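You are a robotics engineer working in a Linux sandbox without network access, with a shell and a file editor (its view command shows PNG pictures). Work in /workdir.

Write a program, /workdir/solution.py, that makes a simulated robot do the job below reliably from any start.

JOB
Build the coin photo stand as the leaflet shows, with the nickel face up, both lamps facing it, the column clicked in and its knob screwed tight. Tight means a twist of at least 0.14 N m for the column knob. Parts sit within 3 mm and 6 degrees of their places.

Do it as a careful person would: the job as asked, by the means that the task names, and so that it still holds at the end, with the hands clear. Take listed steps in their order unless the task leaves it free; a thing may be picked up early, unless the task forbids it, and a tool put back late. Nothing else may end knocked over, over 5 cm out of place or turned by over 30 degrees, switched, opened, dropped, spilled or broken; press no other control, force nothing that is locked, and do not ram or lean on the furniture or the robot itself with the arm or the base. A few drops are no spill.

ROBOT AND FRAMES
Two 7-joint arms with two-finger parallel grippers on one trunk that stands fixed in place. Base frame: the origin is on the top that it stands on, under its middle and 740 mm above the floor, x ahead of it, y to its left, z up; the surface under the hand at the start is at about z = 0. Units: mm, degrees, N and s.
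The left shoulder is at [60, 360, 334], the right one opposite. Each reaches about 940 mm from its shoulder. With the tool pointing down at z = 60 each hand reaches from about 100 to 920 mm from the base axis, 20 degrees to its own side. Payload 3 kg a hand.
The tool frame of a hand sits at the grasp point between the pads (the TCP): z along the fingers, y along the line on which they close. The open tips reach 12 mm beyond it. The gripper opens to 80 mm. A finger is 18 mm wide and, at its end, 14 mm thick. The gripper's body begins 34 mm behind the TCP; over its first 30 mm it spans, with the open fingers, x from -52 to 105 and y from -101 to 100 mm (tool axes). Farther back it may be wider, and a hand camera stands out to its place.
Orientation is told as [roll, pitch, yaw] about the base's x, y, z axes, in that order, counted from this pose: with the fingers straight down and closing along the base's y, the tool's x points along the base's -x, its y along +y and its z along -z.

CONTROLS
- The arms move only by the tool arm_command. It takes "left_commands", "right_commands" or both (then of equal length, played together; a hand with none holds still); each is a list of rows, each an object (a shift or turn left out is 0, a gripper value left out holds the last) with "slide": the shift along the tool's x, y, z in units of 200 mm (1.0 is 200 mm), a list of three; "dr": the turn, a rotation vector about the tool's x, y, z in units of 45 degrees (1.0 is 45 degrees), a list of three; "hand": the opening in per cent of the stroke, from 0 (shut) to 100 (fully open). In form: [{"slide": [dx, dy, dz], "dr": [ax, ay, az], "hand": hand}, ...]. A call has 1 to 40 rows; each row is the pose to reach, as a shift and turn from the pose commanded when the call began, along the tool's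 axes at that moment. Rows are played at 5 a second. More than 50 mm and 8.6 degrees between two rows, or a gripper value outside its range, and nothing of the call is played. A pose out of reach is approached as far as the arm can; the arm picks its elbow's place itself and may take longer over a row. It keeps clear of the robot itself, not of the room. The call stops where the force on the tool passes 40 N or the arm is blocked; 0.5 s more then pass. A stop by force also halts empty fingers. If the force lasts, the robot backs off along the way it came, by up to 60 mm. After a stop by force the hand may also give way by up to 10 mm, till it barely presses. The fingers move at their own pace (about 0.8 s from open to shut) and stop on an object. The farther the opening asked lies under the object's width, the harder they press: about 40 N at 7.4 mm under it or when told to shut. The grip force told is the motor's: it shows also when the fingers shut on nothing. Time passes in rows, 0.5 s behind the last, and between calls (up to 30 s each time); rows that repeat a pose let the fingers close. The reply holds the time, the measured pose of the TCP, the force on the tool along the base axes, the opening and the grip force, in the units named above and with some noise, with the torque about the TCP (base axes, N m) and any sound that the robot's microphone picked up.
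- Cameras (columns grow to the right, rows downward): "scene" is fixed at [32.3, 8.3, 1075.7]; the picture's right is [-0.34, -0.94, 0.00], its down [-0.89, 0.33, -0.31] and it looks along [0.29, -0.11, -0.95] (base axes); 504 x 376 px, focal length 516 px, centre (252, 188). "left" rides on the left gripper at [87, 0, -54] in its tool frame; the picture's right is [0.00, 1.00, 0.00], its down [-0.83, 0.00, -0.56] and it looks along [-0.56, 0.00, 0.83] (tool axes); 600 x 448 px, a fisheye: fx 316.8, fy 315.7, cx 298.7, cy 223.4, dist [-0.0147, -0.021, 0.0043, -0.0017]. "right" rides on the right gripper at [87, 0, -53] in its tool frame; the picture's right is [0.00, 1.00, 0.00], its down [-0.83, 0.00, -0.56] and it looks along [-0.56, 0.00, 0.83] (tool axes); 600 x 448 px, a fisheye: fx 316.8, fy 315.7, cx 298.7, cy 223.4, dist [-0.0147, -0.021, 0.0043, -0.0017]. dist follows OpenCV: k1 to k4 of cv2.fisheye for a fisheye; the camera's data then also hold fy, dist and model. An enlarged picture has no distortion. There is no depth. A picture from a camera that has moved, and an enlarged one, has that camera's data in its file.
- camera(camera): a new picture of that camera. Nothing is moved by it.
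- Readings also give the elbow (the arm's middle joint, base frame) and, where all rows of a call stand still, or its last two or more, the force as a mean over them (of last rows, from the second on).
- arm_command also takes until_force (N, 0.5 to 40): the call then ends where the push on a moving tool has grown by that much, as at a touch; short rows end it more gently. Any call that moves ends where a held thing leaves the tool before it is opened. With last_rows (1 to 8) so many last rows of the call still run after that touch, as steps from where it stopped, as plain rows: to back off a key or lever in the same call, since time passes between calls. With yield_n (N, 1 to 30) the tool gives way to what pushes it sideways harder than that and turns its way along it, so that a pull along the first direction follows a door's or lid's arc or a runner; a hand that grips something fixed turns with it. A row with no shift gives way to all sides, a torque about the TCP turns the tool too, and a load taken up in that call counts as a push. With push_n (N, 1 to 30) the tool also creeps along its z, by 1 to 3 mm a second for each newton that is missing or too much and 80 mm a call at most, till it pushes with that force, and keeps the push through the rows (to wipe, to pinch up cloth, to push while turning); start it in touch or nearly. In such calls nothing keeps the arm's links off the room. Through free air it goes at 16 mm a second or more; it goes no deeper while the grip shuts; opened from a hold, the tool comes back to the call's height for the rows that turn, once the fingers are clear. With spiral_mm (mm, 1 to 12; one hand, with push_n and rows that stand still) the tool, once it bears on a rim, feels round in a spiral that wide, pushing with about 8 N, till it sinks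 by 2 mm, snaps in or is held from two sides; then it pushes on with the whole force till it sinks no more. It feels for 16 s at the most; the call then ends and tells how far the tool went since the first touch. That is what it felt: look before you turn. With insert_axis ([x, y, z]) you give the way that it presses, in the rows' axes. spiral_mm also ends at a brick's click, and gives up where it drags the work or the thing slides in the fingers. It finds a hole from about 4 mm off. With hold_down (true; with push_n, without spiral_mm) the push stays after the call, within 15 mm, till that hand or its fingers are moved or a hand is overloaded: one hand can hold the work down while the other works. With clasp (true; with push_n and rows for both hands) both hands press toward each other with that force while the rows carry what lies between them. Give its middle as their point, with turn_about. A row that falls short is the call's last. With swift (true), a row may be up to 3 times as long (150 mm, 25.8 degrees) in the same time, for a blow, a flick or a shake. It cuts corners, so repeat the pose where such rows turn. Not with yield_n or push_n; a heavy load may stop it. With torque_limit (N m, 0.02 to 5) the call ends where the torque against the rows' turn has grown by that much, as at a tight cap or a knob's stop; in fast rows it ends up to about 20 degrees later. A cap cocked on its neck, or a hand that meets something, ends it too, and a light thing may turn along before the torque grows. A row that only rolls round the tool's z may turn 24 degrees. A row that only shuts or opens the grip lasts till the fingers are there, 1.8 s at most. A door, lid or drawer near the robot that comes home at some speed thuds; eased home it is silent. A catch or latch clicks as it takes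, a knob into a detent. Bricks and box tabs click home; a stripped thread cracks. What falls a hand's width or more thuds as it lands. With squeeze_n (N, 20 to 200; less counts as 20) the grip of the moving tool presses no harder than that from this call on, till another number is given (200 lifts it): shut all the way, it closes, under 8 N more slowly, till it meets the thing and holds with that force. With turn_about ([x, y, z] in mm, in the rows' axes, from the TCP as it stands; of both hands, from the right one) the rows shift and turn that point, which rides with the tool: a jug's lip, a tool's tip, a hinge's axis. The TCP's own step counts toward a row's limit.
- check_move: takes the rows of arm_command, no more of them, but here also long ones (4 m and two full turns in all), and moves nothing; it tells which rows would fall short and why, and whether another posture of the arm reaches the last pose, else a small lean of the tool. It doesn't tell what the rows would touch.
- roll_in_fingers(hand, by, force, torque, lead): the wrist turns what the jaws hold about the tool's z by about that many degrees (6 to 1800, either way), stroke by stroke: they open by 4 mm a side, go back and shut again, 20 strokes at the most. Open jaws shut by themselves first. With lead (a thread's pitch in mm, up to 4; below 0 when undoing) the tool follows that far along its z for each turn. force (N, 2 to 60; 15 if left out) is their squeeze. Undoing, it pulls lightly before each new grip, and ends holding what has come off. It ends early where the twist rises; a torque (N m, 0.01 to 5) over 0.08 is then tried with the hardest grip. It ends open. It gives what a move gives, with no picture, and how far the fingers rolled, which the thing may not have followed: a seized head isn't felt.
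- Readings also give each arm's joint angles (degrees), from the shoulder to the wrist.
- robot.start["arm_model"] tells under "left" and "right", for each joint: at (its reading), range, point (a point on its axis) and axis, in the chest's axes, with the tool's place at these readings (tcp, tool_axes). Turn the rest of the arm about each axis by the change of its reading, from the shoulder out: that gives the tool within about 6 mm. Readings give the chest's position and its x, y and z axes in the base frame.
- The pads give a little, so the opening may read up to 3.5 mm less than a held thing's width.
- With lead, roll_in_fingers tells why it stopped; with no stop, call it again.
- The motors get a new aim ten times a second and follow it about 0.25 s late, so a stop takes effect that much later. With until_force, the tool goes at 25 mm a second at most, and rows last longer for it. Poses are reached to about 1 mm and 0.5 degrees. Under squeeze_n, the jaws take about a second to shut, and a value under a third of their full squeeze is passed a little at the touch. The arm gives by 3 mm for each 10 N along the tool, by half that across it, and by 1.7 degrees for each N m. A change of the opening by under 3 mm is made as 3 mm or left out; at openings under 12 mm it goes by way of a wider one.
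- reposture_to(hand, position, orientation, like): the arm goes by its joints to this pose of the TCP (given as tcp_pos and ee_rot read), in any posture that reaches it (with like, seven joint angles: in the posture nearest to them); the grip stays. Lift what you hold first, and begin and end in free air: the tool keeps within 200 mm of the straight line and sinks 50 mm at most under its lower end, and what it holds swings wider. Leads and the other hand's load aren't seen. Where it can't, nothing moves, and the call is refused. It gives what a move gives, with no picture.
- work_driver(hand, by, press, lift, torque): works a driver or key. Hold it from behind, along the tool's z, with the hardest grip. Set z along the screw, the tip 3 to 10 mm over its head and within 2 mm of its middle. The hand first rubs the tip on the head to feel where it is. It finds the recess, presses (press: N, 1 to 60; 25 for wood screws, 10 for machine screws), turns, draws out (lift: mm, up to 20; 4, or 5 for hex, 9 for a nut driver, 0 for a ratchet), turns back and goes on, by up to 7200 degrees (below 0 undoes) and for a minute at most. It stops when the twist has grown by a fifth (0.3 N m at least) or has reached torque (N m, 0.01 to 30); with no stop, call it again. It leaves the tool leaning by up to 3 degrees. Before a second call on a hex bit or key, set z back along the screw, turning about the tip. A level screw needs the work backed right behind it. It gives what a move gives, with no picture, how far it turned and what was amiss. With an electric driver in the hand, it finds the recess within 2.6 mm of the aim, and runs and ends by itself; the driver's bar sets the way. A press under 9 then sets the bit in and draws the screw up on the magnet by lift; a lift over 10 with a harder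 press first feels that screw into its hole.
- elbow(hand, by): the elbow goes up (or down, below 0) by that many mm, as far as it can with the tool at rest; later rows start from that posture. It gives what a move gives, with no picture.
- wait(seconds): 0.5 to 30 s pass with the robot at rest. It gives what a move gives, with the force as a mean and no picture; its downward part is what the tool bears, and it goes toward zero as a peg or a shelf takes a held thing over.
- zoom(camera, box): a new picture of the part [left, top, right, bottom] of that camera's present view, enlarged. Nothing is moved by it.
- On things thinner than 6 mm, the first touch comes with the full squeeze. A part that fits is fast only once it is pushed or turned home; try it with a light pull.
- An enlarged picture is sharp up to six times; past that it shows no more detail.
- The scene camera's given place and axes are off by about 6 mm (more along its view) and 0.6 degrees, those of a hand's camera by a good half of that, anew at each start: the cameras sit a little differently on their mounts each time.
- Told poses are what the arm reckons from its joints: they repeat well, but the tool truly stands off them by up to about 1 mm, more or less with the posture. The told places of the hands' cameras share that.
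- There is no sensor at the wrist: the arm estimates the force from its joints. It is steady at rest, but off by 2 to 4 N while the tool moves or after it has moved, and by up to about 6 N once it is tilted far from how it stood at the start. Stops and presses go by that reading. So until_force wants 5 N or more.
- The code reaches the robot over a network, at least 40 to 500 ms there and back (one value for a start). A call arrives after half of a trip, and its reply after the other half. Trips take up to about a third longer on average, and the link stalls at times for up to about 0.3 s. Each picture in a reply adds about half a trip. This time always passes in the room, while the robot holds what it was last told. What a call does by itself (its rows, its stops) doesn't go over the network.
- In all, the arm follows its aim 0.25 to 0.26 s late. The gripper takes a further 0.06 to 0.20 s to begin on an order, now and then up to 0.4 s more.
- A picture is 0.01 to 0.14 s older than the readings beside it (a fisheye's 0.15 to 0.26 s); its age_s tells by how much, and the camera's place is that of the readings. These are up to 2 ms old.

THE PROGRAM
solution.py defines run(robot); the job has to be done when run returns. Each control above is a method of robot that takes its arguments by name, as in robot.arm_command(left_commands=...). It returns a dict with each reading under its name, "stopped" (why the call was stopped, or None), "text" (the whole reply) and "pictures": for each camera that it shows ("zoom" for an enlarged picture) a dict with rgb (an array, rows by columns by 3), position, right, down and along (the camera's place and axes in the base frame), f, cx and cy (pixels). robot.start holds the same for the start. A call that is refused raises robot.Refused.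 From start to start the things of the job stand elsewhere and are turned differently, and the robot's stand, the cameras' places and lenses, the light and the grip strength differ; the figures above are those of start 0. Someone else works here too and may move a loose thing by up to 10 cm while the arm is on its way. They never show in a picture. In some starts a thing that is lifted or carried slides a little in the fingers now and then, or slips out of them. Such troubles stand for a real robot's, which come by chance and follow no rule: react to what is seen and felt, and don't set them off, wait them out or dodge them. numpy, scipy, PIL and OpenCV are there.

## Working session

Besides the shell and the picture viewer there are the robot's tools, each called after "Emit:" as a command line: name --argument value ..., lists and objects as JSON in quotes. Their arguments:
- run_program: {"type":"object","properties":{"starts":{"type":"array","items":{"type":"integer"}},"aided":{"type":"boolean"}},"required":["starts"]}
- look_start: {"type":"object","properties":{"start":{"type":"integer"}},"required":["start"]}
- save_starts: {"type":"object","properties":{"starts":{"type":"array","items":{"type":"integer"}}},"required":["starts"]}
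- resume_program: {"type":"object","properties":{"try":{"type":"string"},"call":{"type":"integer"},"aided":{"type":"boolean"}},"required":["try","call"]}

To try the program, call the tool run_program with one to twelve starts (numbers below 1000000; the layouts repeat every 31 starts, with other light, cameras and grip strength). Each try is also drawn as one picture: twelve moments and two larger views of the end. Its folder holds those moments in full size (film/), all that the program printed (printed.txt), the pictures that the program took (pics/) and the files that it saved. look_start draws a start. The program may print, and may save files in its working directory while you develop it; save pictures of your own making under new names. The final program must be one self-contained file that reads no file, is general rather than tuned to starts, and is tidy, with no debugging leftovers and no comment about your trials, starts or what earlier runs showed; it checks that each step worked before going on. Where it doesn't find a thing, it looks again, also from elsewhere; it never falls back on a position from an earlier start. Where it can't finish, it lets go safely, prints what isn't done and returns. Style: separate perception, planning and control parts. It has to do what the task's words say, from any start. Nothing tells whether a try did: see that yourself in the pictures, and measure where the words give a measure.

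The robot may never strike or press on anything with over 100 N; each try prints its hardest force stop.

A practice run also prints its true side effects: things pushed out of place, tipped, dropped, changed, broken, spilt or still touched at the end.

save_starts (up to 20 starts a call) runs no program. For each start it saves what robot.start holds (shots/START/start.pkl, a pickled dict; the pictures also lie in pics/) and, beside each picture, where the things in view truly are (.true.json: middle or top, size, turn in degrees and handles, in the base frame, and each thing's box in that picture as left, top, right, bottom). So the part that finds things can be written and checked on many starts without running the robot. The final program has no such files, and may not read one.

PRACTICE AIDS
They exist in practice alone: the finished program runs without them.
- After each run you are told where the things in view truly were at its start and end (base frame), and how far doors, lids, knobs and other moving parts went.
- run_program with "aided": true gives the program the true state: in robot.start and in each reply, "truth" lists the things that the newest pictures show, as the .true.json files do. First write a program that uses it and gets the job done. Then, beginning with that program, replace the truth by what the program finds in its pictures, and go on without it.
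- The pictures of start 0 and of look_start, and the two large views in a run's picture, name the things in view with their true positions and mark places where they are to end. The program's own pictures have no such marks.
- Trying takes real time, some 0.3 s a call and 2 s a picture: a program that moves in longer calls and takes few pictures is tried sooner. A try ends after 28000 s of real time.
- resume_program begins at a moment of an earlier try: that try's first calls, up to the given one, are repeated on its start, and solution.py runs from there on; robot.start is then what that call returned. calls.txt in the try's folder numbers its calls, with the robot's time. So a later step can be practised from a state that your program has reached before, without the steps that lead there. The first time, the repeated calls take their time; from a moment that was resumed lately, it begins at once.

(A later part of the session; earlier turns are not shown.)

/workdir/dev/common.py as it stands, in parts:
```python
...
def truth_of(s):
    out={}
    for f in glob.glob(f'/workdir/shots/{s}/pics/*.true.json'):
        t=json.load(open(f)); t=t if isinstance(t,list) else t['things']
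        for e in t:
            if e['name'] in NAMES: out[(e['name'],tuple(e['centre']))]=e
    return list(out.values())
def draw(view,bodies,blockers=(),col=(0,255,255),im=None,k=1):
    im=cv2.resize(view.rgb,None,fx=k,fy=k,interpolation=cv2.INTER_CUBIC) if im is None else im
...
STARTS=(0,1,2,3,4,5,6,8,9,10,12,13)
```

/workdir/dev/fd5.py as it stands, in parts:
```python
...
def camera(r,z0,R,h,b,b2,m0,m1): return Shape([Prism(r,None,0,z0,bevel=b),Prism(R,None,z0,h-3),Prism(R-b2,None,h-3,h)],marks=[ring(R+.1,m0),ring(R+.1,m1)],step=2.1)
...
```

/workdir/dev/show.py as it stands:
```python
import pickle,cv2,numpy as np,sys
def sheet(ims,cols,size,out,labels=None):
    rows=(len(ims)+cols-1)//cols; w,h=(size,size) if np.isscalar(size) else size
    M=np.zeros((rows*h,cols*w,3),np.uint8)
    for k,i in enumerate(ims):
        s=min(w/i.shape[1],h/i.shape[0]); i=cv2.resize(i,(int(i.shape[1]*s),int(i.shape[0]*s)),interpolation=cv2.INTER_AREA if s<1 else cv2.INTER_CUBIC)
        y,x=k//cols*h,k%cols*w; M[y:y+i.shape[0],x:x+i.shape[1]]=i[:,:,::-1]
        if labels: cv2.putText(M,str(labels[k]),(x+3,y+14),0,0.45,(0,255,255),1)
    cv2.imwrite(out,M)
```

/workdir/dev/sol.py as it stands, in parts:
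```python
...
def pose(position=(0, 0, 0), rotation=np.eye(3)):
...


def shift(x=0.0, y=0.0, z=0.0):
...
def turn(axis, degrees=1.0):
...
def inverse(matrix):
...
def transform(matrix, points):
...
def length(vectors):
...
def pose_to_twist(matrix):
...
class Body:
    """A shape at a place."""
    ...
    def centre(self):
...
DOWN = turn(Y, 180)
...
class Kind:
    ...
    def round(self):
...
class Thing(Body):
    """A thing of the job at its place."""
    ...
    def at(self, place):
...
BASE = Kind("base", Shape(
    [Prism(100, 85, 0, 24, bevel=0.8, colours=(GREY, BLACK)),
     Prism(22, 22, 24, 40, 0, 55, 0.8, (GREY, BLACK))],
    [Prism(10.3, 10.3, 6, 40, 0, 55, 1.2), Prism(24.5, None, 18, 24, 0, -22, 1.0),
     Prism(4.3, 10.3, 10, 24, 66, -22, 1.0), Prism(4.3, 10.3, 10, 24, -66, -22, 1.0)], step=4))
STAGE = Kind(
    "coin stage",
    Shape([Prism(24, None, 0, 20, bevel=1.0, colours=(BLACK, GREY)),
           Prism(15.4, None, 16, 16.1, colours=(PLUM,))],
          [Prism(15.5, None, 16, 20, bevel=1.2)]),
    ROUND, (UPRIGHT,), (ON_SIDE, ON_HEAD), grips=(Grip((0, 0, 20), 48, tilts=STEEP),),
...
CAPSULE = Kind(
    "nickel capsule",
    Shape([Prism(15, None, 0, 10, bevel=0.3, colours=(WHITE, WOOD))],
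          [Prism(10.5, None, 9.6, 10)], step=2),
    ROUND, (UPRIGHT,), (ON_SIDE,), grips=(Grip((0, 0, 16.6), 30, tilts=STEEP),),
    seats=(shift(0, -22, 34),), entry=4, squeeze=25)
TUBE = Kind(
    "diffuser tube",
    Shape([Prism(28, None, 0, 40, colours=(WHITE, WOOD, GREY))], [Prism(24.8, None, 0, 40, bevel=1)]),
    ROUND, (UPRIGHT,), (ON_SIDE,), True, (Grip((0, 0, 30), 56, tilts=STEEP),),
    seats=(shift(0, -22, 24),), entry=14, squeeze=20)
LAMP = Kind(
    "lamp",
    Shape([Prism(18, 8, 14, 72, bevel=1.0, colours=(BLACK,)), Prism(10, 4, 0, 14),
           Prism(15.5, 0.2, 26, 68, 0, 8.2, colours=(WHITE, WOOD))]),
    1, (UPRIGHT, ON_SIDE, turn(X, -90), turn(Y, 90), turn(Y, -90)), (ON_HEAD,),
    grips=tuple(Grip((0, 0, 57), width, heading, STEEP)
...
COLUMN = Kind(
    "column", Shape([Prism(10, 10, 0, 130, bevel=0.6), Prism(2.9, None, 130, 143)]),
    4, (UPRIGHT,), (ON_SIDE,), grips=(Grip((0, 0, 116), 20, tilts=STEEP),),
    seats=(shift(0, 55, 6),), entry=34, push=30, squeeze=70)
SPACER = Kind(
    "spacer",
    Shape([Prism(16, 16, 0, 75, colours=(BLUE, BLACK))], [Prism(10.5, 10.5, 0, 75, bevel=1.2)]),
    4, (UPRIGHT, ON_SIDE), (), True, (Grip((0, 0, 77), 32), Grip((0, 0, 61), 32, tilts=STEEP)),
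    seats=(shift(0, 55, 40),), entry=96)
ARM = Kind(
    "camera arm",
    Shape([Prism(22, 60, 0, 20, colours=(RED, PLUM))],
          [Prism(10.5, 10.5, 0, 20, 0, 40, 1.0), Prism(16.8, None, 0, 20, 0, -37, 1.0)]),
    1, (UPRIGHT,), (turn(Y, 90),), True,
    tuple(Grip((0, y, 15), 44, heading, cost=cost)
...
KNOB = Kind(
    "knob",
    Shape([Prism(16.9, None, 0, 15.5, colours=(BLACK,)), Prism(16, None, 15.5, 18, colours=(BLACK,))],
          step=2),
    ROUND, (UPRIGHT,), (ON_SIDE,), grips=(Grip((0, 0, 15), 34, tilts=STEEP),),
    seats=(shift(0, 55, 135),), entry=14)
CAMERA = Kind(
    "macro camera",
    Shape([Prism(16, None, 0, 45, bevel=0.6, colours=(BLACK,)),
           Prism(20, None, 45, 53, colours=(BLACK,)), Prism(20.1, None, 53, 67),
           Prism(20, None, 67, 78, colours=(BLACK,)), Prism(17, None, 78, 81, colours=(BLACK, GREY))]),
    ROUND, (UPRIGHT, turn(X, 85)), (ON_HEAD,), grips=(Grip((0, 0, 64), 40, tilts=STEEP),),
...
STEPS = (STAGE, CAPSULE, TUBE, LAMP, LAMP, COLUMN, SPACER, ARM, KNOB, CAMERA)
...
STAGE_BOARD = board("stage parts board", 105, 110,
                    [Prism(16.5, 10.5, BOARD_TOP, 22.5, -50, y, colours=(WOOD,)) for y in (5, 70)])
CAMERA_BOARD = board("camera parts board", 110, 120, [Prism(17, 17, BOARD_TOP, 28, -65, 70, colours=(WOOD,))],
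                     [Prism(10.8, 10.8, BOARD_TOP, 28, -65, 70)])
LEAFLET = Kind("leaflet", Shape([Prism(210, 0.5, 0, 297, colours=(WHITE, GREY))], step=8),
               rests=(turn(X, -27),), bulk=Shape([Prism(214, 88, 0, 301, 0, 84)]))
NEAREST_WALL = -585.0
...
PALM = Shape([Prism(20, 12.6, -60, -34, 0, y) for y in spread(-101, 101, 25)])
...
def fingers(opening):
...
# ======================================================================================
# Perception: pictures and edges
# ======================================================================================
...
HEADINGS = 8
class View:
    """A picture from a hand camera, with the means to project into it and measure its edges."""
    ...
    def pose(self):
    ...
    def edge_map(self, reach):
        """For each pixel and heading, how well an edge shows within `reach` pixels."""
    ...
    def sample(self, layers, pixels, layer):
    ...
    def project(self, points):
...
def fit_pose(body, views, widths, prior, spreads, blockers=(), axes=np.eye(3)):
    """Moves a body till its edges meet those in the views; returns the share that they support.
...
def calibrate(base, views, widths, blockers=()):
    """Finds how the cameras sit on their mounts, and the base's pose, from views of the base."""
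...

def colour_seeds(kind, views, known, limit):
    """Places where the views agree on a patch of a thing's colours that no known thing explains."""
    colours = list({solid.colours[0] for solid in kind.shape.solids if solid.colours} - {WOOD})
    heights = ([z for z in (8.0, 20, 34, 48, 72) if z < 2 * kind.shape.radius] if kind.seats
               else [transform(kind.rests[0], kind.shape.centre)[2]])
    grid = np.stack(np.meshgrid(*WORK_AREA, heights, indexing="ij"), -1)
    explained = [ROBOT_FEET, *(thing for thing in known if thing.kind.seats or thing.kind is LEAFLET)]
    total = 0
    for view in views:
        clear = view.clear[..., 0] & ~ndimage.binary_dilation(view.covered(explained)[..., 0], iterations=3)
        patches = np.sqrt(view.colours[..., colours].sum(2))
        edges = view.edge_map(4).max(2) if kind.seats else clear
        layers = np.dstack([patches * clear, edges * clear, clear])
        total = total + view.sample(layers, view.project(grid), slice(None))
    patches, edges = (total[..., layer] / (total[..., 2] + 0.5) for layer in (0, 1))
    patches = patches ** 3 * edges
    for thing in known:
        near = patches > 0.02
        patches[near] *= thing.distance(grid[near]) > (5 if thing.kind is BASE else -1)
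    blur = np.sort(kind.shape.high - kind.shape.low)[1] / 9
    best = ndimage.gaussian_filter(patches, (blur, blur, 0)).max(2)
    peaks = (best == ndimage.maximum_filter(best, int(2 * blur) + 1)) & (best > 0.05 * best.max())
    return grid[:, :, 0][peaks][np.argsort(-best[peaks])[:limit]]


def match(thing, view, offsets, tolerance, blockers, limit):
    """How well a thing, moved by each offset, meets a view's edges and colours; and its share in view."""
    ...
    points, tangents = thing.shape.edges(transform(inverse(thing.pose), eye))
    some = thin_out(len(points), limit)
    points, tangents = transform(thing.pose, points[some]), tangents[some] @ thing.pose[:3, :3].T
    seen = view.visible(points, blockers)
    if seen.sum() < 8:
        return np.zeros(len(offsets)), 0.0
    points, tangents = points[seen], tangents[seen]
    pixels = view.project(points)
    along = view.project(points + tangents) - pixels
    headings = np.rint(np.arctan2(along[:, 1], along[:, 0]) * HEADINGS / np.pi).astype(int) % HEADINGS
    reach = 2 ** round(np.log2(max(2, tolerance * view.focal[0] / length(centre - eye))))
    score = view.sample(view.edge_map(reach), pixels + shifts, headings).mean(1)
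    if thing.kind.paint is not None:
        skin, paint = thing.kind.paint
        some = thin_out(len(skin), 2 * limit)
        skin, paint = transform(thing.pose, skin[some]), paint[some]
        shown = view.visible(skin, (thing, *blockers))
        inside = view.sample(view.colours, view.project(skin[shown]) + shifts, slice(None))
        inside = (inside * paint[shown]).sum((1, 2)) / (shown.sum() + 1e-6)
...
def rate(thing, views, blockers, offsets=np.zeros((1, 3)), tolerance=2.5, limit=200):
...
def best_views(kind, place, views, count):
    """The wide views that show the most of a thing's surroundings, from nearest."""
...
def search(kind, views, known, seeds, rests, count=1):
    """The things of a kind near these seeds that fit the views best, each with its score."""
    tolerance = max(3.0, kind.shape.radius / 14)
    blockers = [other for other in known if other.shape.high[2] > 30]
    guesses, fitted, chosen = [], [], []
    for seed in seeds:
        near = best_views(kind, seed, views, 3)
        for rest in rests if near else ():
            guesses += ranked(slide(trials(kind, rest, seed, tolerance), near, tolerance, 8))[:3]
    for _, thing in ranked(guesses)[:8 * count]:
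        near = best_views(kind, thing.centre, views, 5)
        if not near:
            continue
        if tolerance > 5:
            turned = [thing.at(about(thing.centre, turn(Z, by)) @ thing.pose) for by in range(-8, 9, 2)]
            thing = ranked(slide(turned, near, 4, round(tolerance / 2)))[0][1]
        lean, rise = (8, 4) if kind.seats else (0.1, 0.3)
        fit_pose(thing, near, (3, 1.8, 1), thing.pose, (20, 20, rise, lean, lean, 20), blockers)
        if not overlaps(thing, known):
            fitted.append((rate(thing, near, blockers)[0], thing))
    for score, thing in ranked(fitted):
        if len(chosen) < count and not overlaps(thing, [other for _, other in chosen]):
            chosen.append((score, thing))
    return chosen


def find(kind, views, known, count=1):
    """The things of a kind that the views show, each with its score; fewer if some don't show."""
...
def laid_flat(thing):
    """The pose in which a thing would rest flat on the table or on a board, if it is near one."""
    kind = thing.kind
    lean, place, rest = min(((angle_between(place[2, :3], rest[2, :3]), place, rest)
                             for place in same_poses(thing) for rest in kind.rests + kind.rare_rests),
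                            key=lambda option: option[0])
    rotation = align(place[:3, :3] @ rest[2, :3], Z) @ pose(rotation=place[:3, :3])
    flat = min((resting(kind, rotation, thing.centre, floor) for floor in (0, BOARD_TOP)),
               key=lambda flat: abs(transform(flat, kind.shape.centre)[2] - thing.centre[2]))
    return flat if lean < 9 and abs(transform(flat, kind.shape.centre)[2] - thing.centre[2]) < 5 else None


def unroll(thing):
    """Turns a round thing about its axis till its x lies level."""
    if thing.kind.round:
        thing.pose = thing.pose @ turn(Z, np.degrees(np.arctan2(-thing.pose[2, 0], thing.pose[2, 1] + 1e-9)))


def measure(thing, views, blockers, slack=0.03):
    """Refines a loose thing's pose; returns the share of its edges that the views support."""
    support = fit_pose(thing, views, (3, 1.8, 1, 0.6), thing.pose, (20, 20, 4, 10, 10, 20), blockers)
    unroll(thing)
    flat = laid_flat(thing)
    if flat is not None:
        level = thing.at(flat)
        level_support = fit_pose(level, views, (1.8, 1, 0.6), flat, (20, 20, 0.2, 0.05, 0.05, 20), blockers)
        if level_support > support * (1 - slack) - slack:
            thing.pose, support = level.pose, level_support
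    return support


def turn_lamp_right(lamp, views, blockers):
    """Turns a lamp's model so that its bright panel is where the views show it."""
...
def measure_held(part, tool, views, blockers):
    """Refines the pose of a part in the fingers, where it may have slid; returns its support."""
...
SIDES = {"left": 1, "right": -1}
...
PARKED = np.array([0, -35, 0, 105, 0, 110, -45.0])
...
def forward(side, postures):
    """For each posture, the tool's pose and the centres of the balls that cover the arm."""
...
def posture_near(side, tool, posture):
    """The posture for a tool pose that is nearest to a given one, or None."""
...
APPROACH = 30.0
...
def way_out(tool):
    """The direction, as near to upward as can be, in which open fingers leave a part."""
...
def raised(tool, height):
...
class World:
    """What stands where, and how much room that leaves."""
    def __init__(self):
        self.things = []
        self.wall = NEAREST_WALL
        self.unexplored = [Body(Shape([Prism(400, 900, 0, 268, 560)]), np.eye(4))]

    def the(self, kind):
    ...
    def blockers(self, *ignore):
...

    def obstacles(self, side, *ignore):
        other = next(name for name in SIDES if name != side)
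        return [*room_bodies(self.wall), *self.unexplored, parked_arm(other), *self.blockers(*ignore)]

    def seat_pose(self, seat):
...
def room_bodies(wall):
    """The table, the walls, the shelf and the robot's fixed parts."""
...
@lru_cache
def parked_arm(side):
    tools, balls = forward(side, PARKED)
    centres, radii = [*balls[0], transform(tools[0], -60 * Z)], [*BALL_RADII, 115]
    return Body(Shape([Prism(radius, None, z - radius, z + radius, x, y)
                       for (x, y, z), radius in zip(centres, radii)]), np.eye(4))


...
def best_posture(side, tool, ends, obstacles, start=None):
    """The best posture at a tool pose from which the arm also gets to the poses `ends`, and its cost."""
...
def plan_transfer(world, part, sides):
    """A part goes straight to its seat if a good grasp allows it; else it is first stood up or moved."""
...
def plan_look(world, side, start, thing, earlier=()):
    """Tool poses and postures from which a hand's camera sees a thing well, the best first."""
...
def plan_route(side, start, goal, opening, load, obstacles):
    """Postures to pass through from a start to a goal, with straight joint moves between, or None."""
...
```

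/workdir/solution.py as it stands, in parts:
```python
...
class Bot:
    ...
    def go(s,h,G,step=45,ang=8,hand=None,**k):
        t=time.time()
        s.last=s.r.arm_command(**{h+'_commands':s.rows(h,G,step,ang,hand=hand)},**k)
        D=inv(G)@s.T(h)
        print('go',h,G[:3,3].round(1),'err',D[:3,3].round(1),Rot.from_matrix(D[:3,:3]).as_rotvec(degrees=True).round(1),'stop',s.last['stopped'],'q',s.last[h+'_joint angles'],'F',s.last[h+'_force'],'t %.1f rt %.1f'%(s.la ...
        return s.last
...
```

```bash
cd /workdir && cat > src/h_control.py <<'E'


# ======================================================================================
# Control: one arm
# ======================================================================================

STROKE = 80.0
FAST, SLOW, CREEP = 30.0, 5.0, 1.5      # mm for each row of a move


class Setback(Exception):
    """A step did not go as planned."""


class Arm:
    """An arm with its gripper and its camera."""

    def __init__(self, robot, side, world):
        self.robot, self.side, self.world = robot, side, world
        self.mount_error = np.eye(4)
        self.held, self.hold = None, None       # the part in the fingers and its pose in the tool frame
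        self.read(robot.start)

    def read(self, reply):
        def value(name):
            return np.array(reply[f"{self.side}_{name}"], float)

        rotation = Rotation.from_euler("xyz", value("ee_rot"), degrees=True).as_matrix()
        self.tool = pose(value("tcp_pos"), rotation) @ DOWN
        self.opening, self.force = float(value("gripper_width")), value("force")
        self.stopped, self.text = reply["stopped"], reply["text"]
        self.world.postures[self.side] = self.posture = value("joint angles")
        if self.held:
            self.held.pose = self.tool @ self.hold

    def command(self, rows, **options):
        self.read(self.robot.arm_command(**{f"{self.side}_commands": rows}, **options))

    def move(self, goal, pace=FAST, **options):
        """Moves the tool along a straight line; returns whether it went all the way."""
        for _ in range(4):
            twist = pose_to_twist(inverse(self.tool) @ goal)
            count = int(max(length(twist[:3]) / pace, length(twist[3:]) / min(pace, 6))) + 1
            steps = [twist * (index + 1) / count for index in range(min(count, 40))]
            self.command([{"slide": list(step[:3] / 200), "dr": list(step[3:] / 45)} for step in steps], **options)
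            if self.stopped or count <= 40:
                break
        return not self.stopped

    def travel(self, tool, like):
        """Goes round the obstacles to a tool pose, in the posture that is nearest to a given one."""
        goal = posture_near(self.side, tool, like)
        load = self.held and Body(self.held.shape, self.hold)
        route = goal is not None and plan_route(self.side, self.posture, goal, self.opening, load,
                                                self.world.obstacles(self.side, self.held))
        if not route:
            raise Setback("no way there")
        for first, last in zip(route, route[1:]):
            for posture in np.linspace(first, last, int(np.abs(last - first).max() / 60) + 2)[1:]:
                place = forward(self.side, posture)[0][0] @ DOWN
                angles = Rotation.from_matrix(place[:3, :3]).as_euler("xyz", degrees=True)
                self.read(self.robot.reposture_to(hand=self.side, position=list(place[:3, 3]),
                                                  orientation=list(angles), like=list(posture)))
                if self.stopped:
                    raise Setback(self.stopped)

    def park(self):
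        if np.abs(self.posture - PARKED).max() > 6:
            self.travel(forward(self.side, PARKED)[0][0], PARKED)

    def open(self, opening):
        self.held = None
        self.command([{"hand": 100 * min(opening / STROKE, 1)}])

    def grip(self, squeeze):
        self.command([{"hand": 0}] * 4, squeeze_n=squeeze)

    def press(self, force, rows=8, **options):
        """Pushes straight down."""
        self.command([{}] * rows, push_n=force, insert_axis=list(-self.tool[2, :3]), **options)

    def look(self, *details):
        """A wide view, and an enlarged one of each detail, which is a point and a radius."""
        self.read(self.robot.wait(seconds=0.5))
        hand = [Body(fingers(self.opening), self.tool), Body(PALM, self.tool)]
        wide = View(self.robot.camera(camera=self.side)["pictures"][self.side], self.mount_error, hand)
        views = [wide]
        for point, radius in details:
            middle, half = wide.project(point), radius * wide.focal[0] / length(point - wide.pose[:3, 3])
            corners = np.clip([middle - max(half, 30), middle + max(half, 30)], 0, wide.size)
            if np.all(corners[1] - corners[0] > 30):
                box = [int(value) for value in corners.flat]
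                views.append(View(self.robot.zoom(camera=self.side, box=box)["pictures"]["zoom"],
                                  self.mount_error, hand))
        return views
E
cat > src/i_task.py <<'E'


# ======================================================================================
# Control: the job
# ======================================================================================

CLEAR_HEIGHT = 330.0
SURVEY = ((393, 430, 20), (484, 300, 33), (350, 170, 17), (452, 30, 28))
SEARCH_ORDER = (BASE, LEAFLET, STAGE_BOARD, CAMERA_BOARD, ARM, SPACER, STAGE, COLUMN, CAMERA, TUBE, CAPSULE,
                KNOB, LAMP)
HOVER = 7.0


def note(*words):
    pass


def detail(thing):
    return thing.centre, thing.shape.radius + 8


class Builder:
    """Carries out the leaflet's steps."""

    def __init__(self, robot):
        self.robot, self.world = robot, World()
        self.arms = {side: Arm(robot, side, self.world) for side in SIDES}

    def use(self, side):
        for arm in self.arms.values():
            if arm.side != side:
                arm.park()
        return self.arms[side]

    def survey(self):
        views = []
        for side, sign in SIDES.items():
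            arm = self.use(side)
            for x, y, pitch in SURVEY:
                tool = shift(x, sign * y, 318) @ turn(Y, pitch) @ DOWN
                arm.travel(tool, best_posture(side, tool, [], self.world.obstacles(side))[0])
                views += arm.look()
        return views

    def explore(self):
        world = self.world
        for arm in self.arms.values():
            arm.move(raised(arm.tool, max(0, CLEAR_HEIGHT - arm.tool[2, 3])))
        views = self.survey()
        for kind in SEARCH_ORDER:
            world.things += [thing for _, thing in find(kind, views, world.things, STEPS.count(kind) or 1)]
            if kind is BASE:
                calibrate(world.the(BASE), views, (8, 5, 3, 2, 1.2, 0.8))
        world.wall, world.unexplored = find_wall(views), []
        base, close = world.the(BASE), []
        for side in reversed(SIDES):
            own = []
            for _ in range(3):
                own += self.view(self.use(side), base, own)
            close += own
        calibrate(base, views + close, (2, 1.2, 0.8, 0.5, 0.35), world.blockers(base))
        note("calibrated", *(pose_to_twist(arm.mount_error) for arm in self.arms.values()))
        views += [view for view in close if view.distortion is not None]
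        for thing in world.things:
            if thing.kind.seats:
                measure(thing, best_views(thing.kind, thing.centre, views, 8), world.blockers(thing))
            if thing.kind is LAMP:
                turn_lamp_right(thing, views, world.blockers(thing))

    def view(self, arm, thing, earlier):
        tool, posture = plan_look(self.world, arm.side, arm.posture, thing, earlier)[0]
        arm.travel(tool, posture)
        return arm.look(detail(thing))

    def fetch(self, part):
        """Takes a part up; returns the transfer that is planned for it."""
        world = self.world
        transfer = plan_transfer(world, part, tuple(SIDES))
        arm = self.use(transfer.pick.side)
        views = self.view(arm, part, [])
        views += self.view(arm, part, views)
        support = measure(part, views, world.blockers(part))
        if part.kind is LAMP:
            turn_lamp_right(part, views, world.blockers(part))
        transfer = plan_transfer(world, part, (arm.side,))
        pick = transfer.pick
        note("plan", arm.side, support, transfer.cost, transfer.seat is not None, transfer.goal[:3, 3])
        hold = inverse(pick.tool) @ part.pose
        arm.open(pick.opening)
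        arm.travel(pose(APPROACH * way_out(pick.tool)) @ pick.tool, pick.posture)
        views += arm.look(detail(part))
        support = measure(part, views, world.blockers(part))
        tool = part.pose @ inverse(hold)
        note("pre-grasp", support, pose_to_twist(inverse(pick.tool) @ tool))
        arm.move(pose(APPROACH * way_out(tool)) @ tool)
        if not arm.move(tool, SLOW, until_force=10):
            raise Setback("the fingers met something")
        arm.grip(part.kind.squeeze)
        if abs(arm.opening - transfer.grip.width) > 4:
            raise Setback("wrong width")
        arm.held, arm.hold = part, inverse(arm.tool) @ part.pose
        arm.move(raised(arm.tool, 30), SLOW)
        arm.move(raised(arm.tool, 30))
        return transfer, inverse(hold)

    def aim(self, arm, transfer):
        """Measures the held part and the place it goes to in one view; returns the goal."""
        world, part = self.world, arm.held
        foot = (part.pose[:3, 3], length(part.shape.high[:2]) + 14)
        views = arm.look(foot, detail(part))
        goal = transfer.goal
        if transfer.seat is not None:
            base = world.the(BASE)
            before = base.pose
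            support = fit_pose(base, views, (2, 1.2, 0.7, 0.45), before, (3, 3, 0.5, 0.1, 0.1, 2), world.blockers(base))
            note("base", support, pose_to_twist(inverse(before) @ base.pose))
            for thing in world.things:
                if thing.seat is not None:
                    thing.pose = base.pose @ inverse(before) @ thing.pose
            twin = min(part.kind.twins, key=lambda twin: np.abs(world.seat_pose(transfer.seat) @ twin - goal)[:3, :3].sum())
            goal = world.seat_pose(transfer.seat) @ twin
        before = arm.hold
        support = measure_held(part, arm.tool, views, world.blockers(part))
        arm.hold = inverse(arm.tool) @ part.pose
        note("held", support, pose_to_twist(arm.hold @ inverse(before)))
        return goal

    def deliver(self, arm, transfer):
        part = arm.held
        entry = part.kind.entry if transfer.seat is not None else 0
        goal = transfer.goal
        like = posture_near(arm.side, raised(transfer.place.tool, entry + 25), transfer.place.posture)
        arm.travel(raised(goal, entry + 25) @ inverse(arm.hold), like)
        goal = self.aim(arm, transfer)
        arm.move(raised(goal, entry + HOVER) @ inverse(arm.hold), SLOW)
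        goal = self.aim(arm, transfer)
        arm.move(raised(goal, entry + 3) @ inverse(arm.hold), SLOW)
        arm.move(raised(goal, -3) @ inverse(arm.hold), CREEP, until_force=8)
        note("down", pose_to_twist(inverse(goal) @ part.pose))
        if transfer.seat is not None:
            if part.pose[2, 3] - goal[2, 3] > entry - 2:
                arm.press(max(part.kind.push, 10), spiral_mm=3)
                note("spiral", pose_to_twist(inverse(goal) @ part.pose))
            arm.press(part.kind.push)
            note("pressed", pose_to_twist(inverse(goal) @ part.pose))
        if part.kind is KNOB and transfer.seat is not None:
            arm.read(self.robot.roll_in_fingers(hand=arm.side, by=1800, force=20, torque=0.22, lead=1.0))
        arm.open(transfer.place.opening)
        part.pose, part.seat = goal, transfer.seat
        arm.move(pose(25 * way_out(arm.tool)) @ arm.tool, SLOW)
        arm.move(pose(40 * way_out(arm.tool)) @ arm.tool)
        views = arm.look(detail(part))
        trial = part.at(part.pose)
        support = fit_pose(trial, views, (3, 1.8, 1, 0.6), goal, (2, 2, 2, 2, 2, 3), self.world.blockers(part))
        note("check", support, pose_to_twist(inverse(goal) @ trial.pose))

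    def build(self):
        self.explore()
        for kind in STEPS:
            part = next(thing for thing in self.world.things if thing.kind is kind and thing.seat is None)
            while part.seat is None:
                note("==", kind.name)
                transfer, _ = self.fetch(part)
                self.deliver(self.arms[transfer.pick.side], transfer)
        for arm in self.arms.values():
            arm.park()


def run(robot):
    Builder(robot).build()
E
cat > dev/tail.py <<'E'


# ---------------- development hooks ----------------
import time as _time, pickle as _pickle, traceback as _tb, os as _os, re as _re
np.set_printoptions(suppress=True, precision=2, linewidth=220)
_log = open("log.txt", "w")
def note(*words):
    print("   #", *[round(float(w), 2) if isinstance(w, (float, np.floating)) else w for w in words], file=_log, flush=True)
class _Spy:
    def __init__(s, robot): s.r = robot; s.start = robot.start; s.Refused = robot.Refused; s.n = 0; s.pics = []; s.last = robot.start
    def __getattr__(s, name):
        def call(**k):
            s.n += 1
            try: r = getattr(s.r, name)(**k)
            except s.r.Refused as e:
                print(s.n, name, "REFUSED", e, file=_log, flush=True); raise
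            if name in ("camera", "zoom"):
                p = list(r["pictures"].values())[0]; h = k["camera"]
                q = {**p, "rgb": cv2.imencode(".png", p["rgb"])[1]}
                s.pics.append((s.n, h, name, q, {x: s.last[h + "_" + x] for x in ("tcp_pos", "ee_rot", "gripper_width")},
                               [(t.kind.name, t.pose.copy(), t.seat is not None) for t in _B[0].world.things], _B[0].arms[h].mount_error.copy(), r.get("truth")))
                if name == "camera": print(s.n, "camera", file=_log)
                return r
            s.last = r
            h = k.get("hand") or ("left" if "left_commands" in k else "right" if "right_commands" in k else None)
            if h:
                o = {a: (len(b) if a.endswith("commands") else np.round(b, 2).tolist()) for a, b in k.items() if a not in ("hand", "position", "orientation", "like")}
                extra = " ".join(l for l in r["text"].split("\n") if not _re.match(r"(left_|right_|time|chest|It is shown|truth)", l))[:400]
                dq = "dq%.0f" % np.abs(np.array(k["like"]) - r[h + "_joint angles"]).max() if "like" in k else ""
                print(s.n, "t%.0f" % r["time"], name[:4], h[0], o, np.array(r[h + "_tcp_pos"]), np.round(r[h + "_ee_rot"]), "w", r[h + "_gripper_width"], "g", r[h + "_grip_force"], "F", np.array(r[h + "_force"]), dq, r["stopped"] or "", extra, file=_log, flush=True)
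            return r
        return call
_B = []
_init = Builder.__init__
def _spy_init(self, robot): _B.append(self); _init(self, robot)
Builder.__init__ = _spy_init
_run = run
def run(robot):
    spy = _Spy(robot); t = _time.time()
    try: _run(spy)
    except Exception: _tb.print_exc(file=_log); print("CRASH", _tb.format_exc()[-300:])
    note("real time", _time.time() - t, "cpu", _time.process_time())
    _pickle.dump(spy.pics, open("pics.pkl", "wb"))
    _pickle.dump(([(t.kind.name, t.pose, t.seat) for t in _B[0].world.things], _B[0].world.wall, _B[0].world.postures), open("world.pkl", "wb"))
E
cat > build.sh <<'E'
#!/bin/sh
cd /workdir; cat src/*.py > dev/sol.py; cat dev/sol.py dev/tail.py > solution.py
E
python - <<'E'
import re
p='/workdir/src/g_plan.py'; s=open(p).read()
s=s.replace("""        self.wall = NEAREST_WALL
""","""        self.postures = {side: PARKED for side in SIDES}
        self.wall = NEAREST_WALL
""")
s=s.replace("""        return [*room_bodies(self.wall), *self.unexplored, parked_arm(other), *self.blockers(*ignore)]""","""        return [*room_bodies(self.wall), *self.unexplored, arm_body(other, tuple(self.postures[other])),
                *self.blockers(*ignore)]""")
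s=s.replace("""    def obstacles(self, side, *ignore):
        other = next(name for name in SIDES if name != side)
        return [*room_bodies(self.wall), *self.unexplored, arm_body(other, tuple(self.postures[other])),
                *self.blockers(*ignore)]""","""    def obstacles(self, side, *ignore, parked=True):
        other = next(name for name in SIDES if name != side)
        arm = arm_body(other, tuple(PARKED if parked else self.postures[other]))
        return [*room_bodies(self.wall), *self.unexplored, arm, *self.blockers(*ignore)]""")
s=s.replace("""def parked_arm(side):
    tools, balls = forward(side, PARKED)""","""def arm_body(side, posture):
    tools, balls = forward(side, posture)""")
open(p,'w').write(s)
p='/workdir/src/h_control.py'; s=open(p).read()
s=s.replace("self.world.obstacles(self.side, self.held))","self.world.obstacles(self.side, self.held, parked=False))")
open(p,'w').write(s)
p='/workdir/src/d_detect.py'; s=open(p).read()
s+='''

def find_wall(views):
    """Where the wall on the right meets the table."""
    line = np.stack(np.meshgrid(np.arange(180.0, 740, 8), np.arange(NEAREST_WALL + 20, -900, -3), [0]), -1)[:, :, 0]
    shown = count = 0
    for view in views:
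        pixels = view.project(line)
        seen = view.sample(view.clear, pixels, 0)
        shown += (seen * view.sample(view.edge_map(4), pixels, headings_of(view.project(line + X) - pixels))).sum(1)
        count += seen.sum(1)
    score = shown / (count + 10)
    return line[score.argmax(), 0, 1] + 10 if score.max() > 0.55 else NEAREST_WALL
'''
s=s.replace("""    along = view.project(points + tangents) - pixels
    headings = np.rint(np.arctan2(along[:, 1], along[:, 0]) * HEADINGS / np.pi).astype(int) % HEADINGS
""","""    headings = headings_of(view.project(points + tangents) - pixels)
""")
s=s.replace("""def colour_seeds(""","""def headings_of(directions):
    return np.rint(np.arctan2(directions[..., 1], directions[..., 0]) * HEADINGS / np.pi).astype(int) % HEADINGS


def colour_seeds(""")
s=s.replace("tolerance = max(3.0, kind.shape.radius / 14)","tolerance = np.clip(kind.shape.radius / 14, 3, 12)")
open(p,'w').write(s)
p='/workdir/src/e_track.py'; s=open(p).read()
s=s.replace("""    return flat if lean < 9 and abs(transform(flat, kind.shape.centre)[2] - thing.centre[2]) < 5 else None""","""    near = lean < 9 and abs(transform(flat, kind.shape.centre)[2] - thing.centre[2]) < 5
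    return flat @ inverse(place) @ thing.pose if near else None""")
s=s.replace("""    unroll(thing)
    flat = laid_flat(thing)""","""    flat = laid_flat(thing)""")
s=s.replace('''    if thing.kind.round:
        thing.pose''','''    if thing.kind.round and abs(thing.pose[2, 2]) < 0.999:
        thing.pose''')
open(p,'w').write(s)
p='/workdir/src/i_task.py'; s=open(p).read()
s=s.replace("""        transfer = plan_transfer(world, part, (arm.side,))""","""        unroll(part)
        transfer = plan_transfer(world, part, (arm.side,))""")
s=s.replace("""        transfer = plan_transfer(world, part, tuple(SIDES))""","""        unroll(part)
        transfer = plan_transfer(world, part, tuple(SIDES))""")
open(p,'w').write(s)
E
./build.sh; cd dev; export OMP_NUM_THREADS=1; (python pl.py 0 1 2 5 8 9 > o1.txt 2>&1 & python det.py 1 3 0 5 > o2.txt 2>&1; wait); cat o1.txt o2.txt
```

```text
0 33s stag r c3 t0/0 r411 0+0s | caps r c8 t16/0 r131 3+0s | tube l c1 t0/0 r412 0+0s | lamp>[139. -98.] r c9 t0/0 r!!12 10+1s | lamp>[170. -80.] r c13 t45/45 r323 10+1s | lamp l c1 t0/0 r4!!!! 0+1s | lamp r c1 t0/0 r411 0+0s | colu l c1 t0/0 r!!22 0+1s | spac l c4 t0/0 r112 0+0s | arm l c2 t0/0 r112 0+0s | knob l c11 t30/30 r122 4+0s | came l c5 t15/15 r121 0+0s
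1 18s stag r c3 t0/0 r411 0+0s | caps r c5 t0/0 r1!!1 0+0s | tube r c1 t0/0 r112 0+0s | lamp r c1 t0/0 r112 0+0s | lamp>[550. 320.] l c13 t45/45 r411 2+0s | lamp l c3 t0/0 r111 0+0s | colu r c2 t0/0 r422 0+0s | spac>[550. 320.] l c12 t45/45 r!!1!! 8+1s | spac l c4 t0/0 r213 0+0s | arm l c3 t0/0 r112 0+0s | knob l c7 t0/0 r131 2+0s | came l c1 t0/0 r111 0+0s
2 7s stag r c3 t0/0 r412 0+0s | caps r c5 t0/0 r122 1+0s | tube r c1 t0/0 r112 0+0s | lamp l c1 t0/0 r411 0+0s | lamp>[550. 320.] l c15 t60/30 r112 0+0s | lamp l c1 t0/0 r!!13 0+0s | colu r c2 t0/0 r422 0+0s | spac l c5 t0/0 r412 0+0s | arm l c3 t0/0 r112 0+0s | knob l c5 t0/0 r121 1+0s | came l c2 t0/0 r111 0+0s
5 18s stag r c3 t0/0 r412 0+0s | caps l c12 t45/45 r113 4+0s | tube r c1 t0/0 r!!12 0+1s | lamp r c1 t0/0 r111 0+0s | lamp>[190.  80.] r c12 t45/45 r144 3+1s | lamp r c1 t0/0 r1!!!! 0+1s | colu l c1 t0/0 r!!21 0+0s | spac l c4 t0/0 r112 0+0s | arm l c3 t0/0 r112 0+0s | knob l c13 t30/30 r1!!!! 3+1s | came>[190.  80.] r c9 t40/45 r424 1+1s | came r c1 t0/0 r1!!!! 0+1s
8 8s stag r c3 t0/0 r423 0+0s | caps r c6 t0/0 r132 1+0s | tube r c1 t0/0 r113 0+0s | lamp r c1 t0/0 r112 0+0s | lamp r c7 t15/15 r14!! 0+1s | colu l c1 t0/0 r!!21 0+1s | spac l c6 t15/15 r112 0+0s | arm l c2 t0/0 r113 0+0s | knob l c7 t0/0 r111 2+0s | came l c2 t0/0 r112 0+0s
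9 20s stag r c3 t0/0 r412 1+0s | caps r c10 t10/30 r122 3+0s | tube r c1 t0/0 r112 0+0s | lamp r c2 t0/0 r111 0+0s | lamp>[170.  40.] l c15 t45/45 r312 1+0s | lamp r c1 t0/0 r4!!!! 0+1s | colu l c2 t0/0 r!!22 0+1s | spac>[170. 100.] l c14 t15/75 r13!! 9+1s | spac r c4 t0/0 r42!! 0+0s | arm l c3 t0/0 r412 0+0s | knob l c4 t0/0 r111 0+0s | came l c1 t0/0 r111 0+0s
1 19s base 0.74 2,0,-0 | !!leaf 0.44 10,0,0 | boar 0.78 3,0,1 | boar 0.65 3,0,1 | arm 0.95 2,0,0 | spac 0.87 2,-0,0 | stag 0.77 2,1,0 | colu 0.76 2,1,1 | came 0.69 3,0,0 | tube 0.58 2,1,0 | caps 0.55 2,5,0 | knob 0.56 5,6,0 | lamp 0.70 2,1,-1 | lamp 0.69 2,-1,0
3 27s base 0.65 0,0,-0 | !!MISSING leaflet | boar 0.84 1,0,-0 | boar 0.66 1,0,0 | arm 0.93 1,0,-0 | spac 0.89 2,0,-1 | stag 0.77 1,1,0 | colu 0.76 1,0,1 | came 0.55 1,-1,0 | tube 0.72 0,0,0 | caps 0.73 0,0,0 | knob 0.63 2,5,0 | lamp 0.67 1,-1,0 | lamp 0.62 1,0,-0
0 30s base 0.81 1,0,-0 | !!MISSING leaflet | boar 0.84 2,0,1 | boar 0.60 2,0,0 | arm 0.92 2,1,1 | spac 0.73 1,0,-0 | stag 0.77 2,1,0 | colu 0.71 2,1,-0 | came 0.64 2,0,0 | tube 0.68 1,0,0 | caps 0.62 3,-1,0 | knob 0.62 3,1,0 | !!MISSING lamp
5 27s base 0.67 1,0,0 | !!MISSING leaflet | boar 0.76 1,0,-0 | boar 0.75 2,0,1 | arm 0.94 1,0,-0 | spac 0.77 1,0,0 | stag 0.78 2,1,0 | colu 0.77 2,0,-0 | came 0.56 1,-1,0 | tube 0.57 1,0,0 | caps 0.69 1,1,0 | knob 0.60 2,6,0 | lamp 0.68 2,0,1 | lamp 0.68 1,0,-0
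```

```bash
cd /workdir/dev && export OMP_NUM_THREADS=1 && cat > t1.py <<'E'
from common import *
ims=[]
for s in STARTS:
    V,E=survey(s); tr=truth_of(s)
    t=[t for t in tr if 'leaflet' in t['name']][0]; L=Thing(LEAFLET,shift(*t['centre'][:2],0)@turn(Z,t['yaw'])@shift(0,-96,0)@turn(X,-27))
    near=best_views(LEAFLET,L.centre,V,5)
    r0=rate(L,near,())[0]; p0=L.pose.copy()
    fit_pose(L,near,(5,3,1.8,1),L.pose,(20,20,.3,.1,.1,20))
    sd=colour_seeds(LEAFLET,V,[],14)
    print(s,t['centre'],t['yaw'],t['size'],'rate %.2f -> %.2f'%(r0,rate(L,near,())[0]),pose_to_twist(inverse(p0)@L.pose),'seeds',(sd[:3]-L.centre)[:,:2].round().tolist())
    if s in(1,3): ims+=[draw(v,[L]) for v in near[:3]]
sheet(ims,3,(500,373),'m.png')
E
python t1.py
```

```text
0 [609.0, 52.0, 133.0] -98.0 [420.0, 193.0, 265.0] rate 0.73 -> 0.71 [ 0.36  0.29  0.62 -0.1   0.25 -0.3 ] seeds [[115.0, 13.0]]
1 [620.0, 0.0, 133.0] -83.0 [420.0, 193.0, 265.0] rate 0.56 -> 0.64 [ 1.2   2.31  1.14 -0.05 -0.05  0.26] seeds [[102.0, 12.0]]
2 [573.0, -17.0, 133.0] -89.0 [420.0, 193.0, 265.0] rate 0.62 -> 0.60 [-0.75 -2.05 -0.94 -0.07 -0.07 -0.04] seeds [[154.0, 17.0]]
3 [616.0, -95.0, 133.0] -101.0 [420.0, 193.0, 265.0] rate 0.64 -> 0.69 [ 1.62  1.52  1.04 -0.09 -0.06  0.37] seeds [[106.0, 15.0]]
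4 [612.0, -205.0, 133.0] -78.0 [420.0, 193.0, 265.0] rate 0.49 -> 0.59 [-3.9   0.45  0.41 -0.01 -0.22  0.49] seeds [[112.0, -6.0]]
5 [583.0, 75.0, 133.0] -90.0 [420.0, 193.0, 265.0] rate 0.63 -> 0.59 [ 1.12 -1.28 -0.74 -0.03  0.13 -0.23] seeds [[143.0, 2.0]]
6 [627.0, -149.0, 133.0] -77.0 [420.0, 193.0, 265.0] rate 0.55 -> 0.50 [ 0.92  2.55  1.3  -0.02 -0.33  0.36] seeds [[94.0, 3.0]]
8 [628.0, 51.0, 133.0] -83.0 [420.0, 193.0, 265.0] rate 0.55 -> 0.60 [-3.31 -0.92 -0.56 -0.    0.38 -0.74] seeds [[98.0, -10.0]]
9 [622.0, 2.0, 133.0] -82.0 [420.0, 193.0, 265.0] rate 0.60 -> 0.60 [ 1.56  2.3   1.64 -0.02 -0.22  0.41] seeds [[99.0, 7.0]]
10 [624.0, -150.0, 133.0] -94.0 [420.0, 193.0, 265.0] rate 0.55 -> 0.55 [-1.42 -0.82 -0.39 -0.02  0.02 -0.15] seeds [[101.0, 23.0]]
12 [609.0, -109.0, 133.0] -99.0 [420.0, 193.0, 265.0] rate 0.52 -> 0.62 [ 2.32 -0.81 -0.16 -0.06 -0.29  0.68] seeds [[116.0, 30.0]]
13 [584.0, 155.0, 133.0] -94.0 [420.0, 193.0, 265.0] rate 0.63 -> 0.69 [-2.01 -0.06  0.1  -0.09  0.08  0.05] seeds [[140.0, -11.0]]
```

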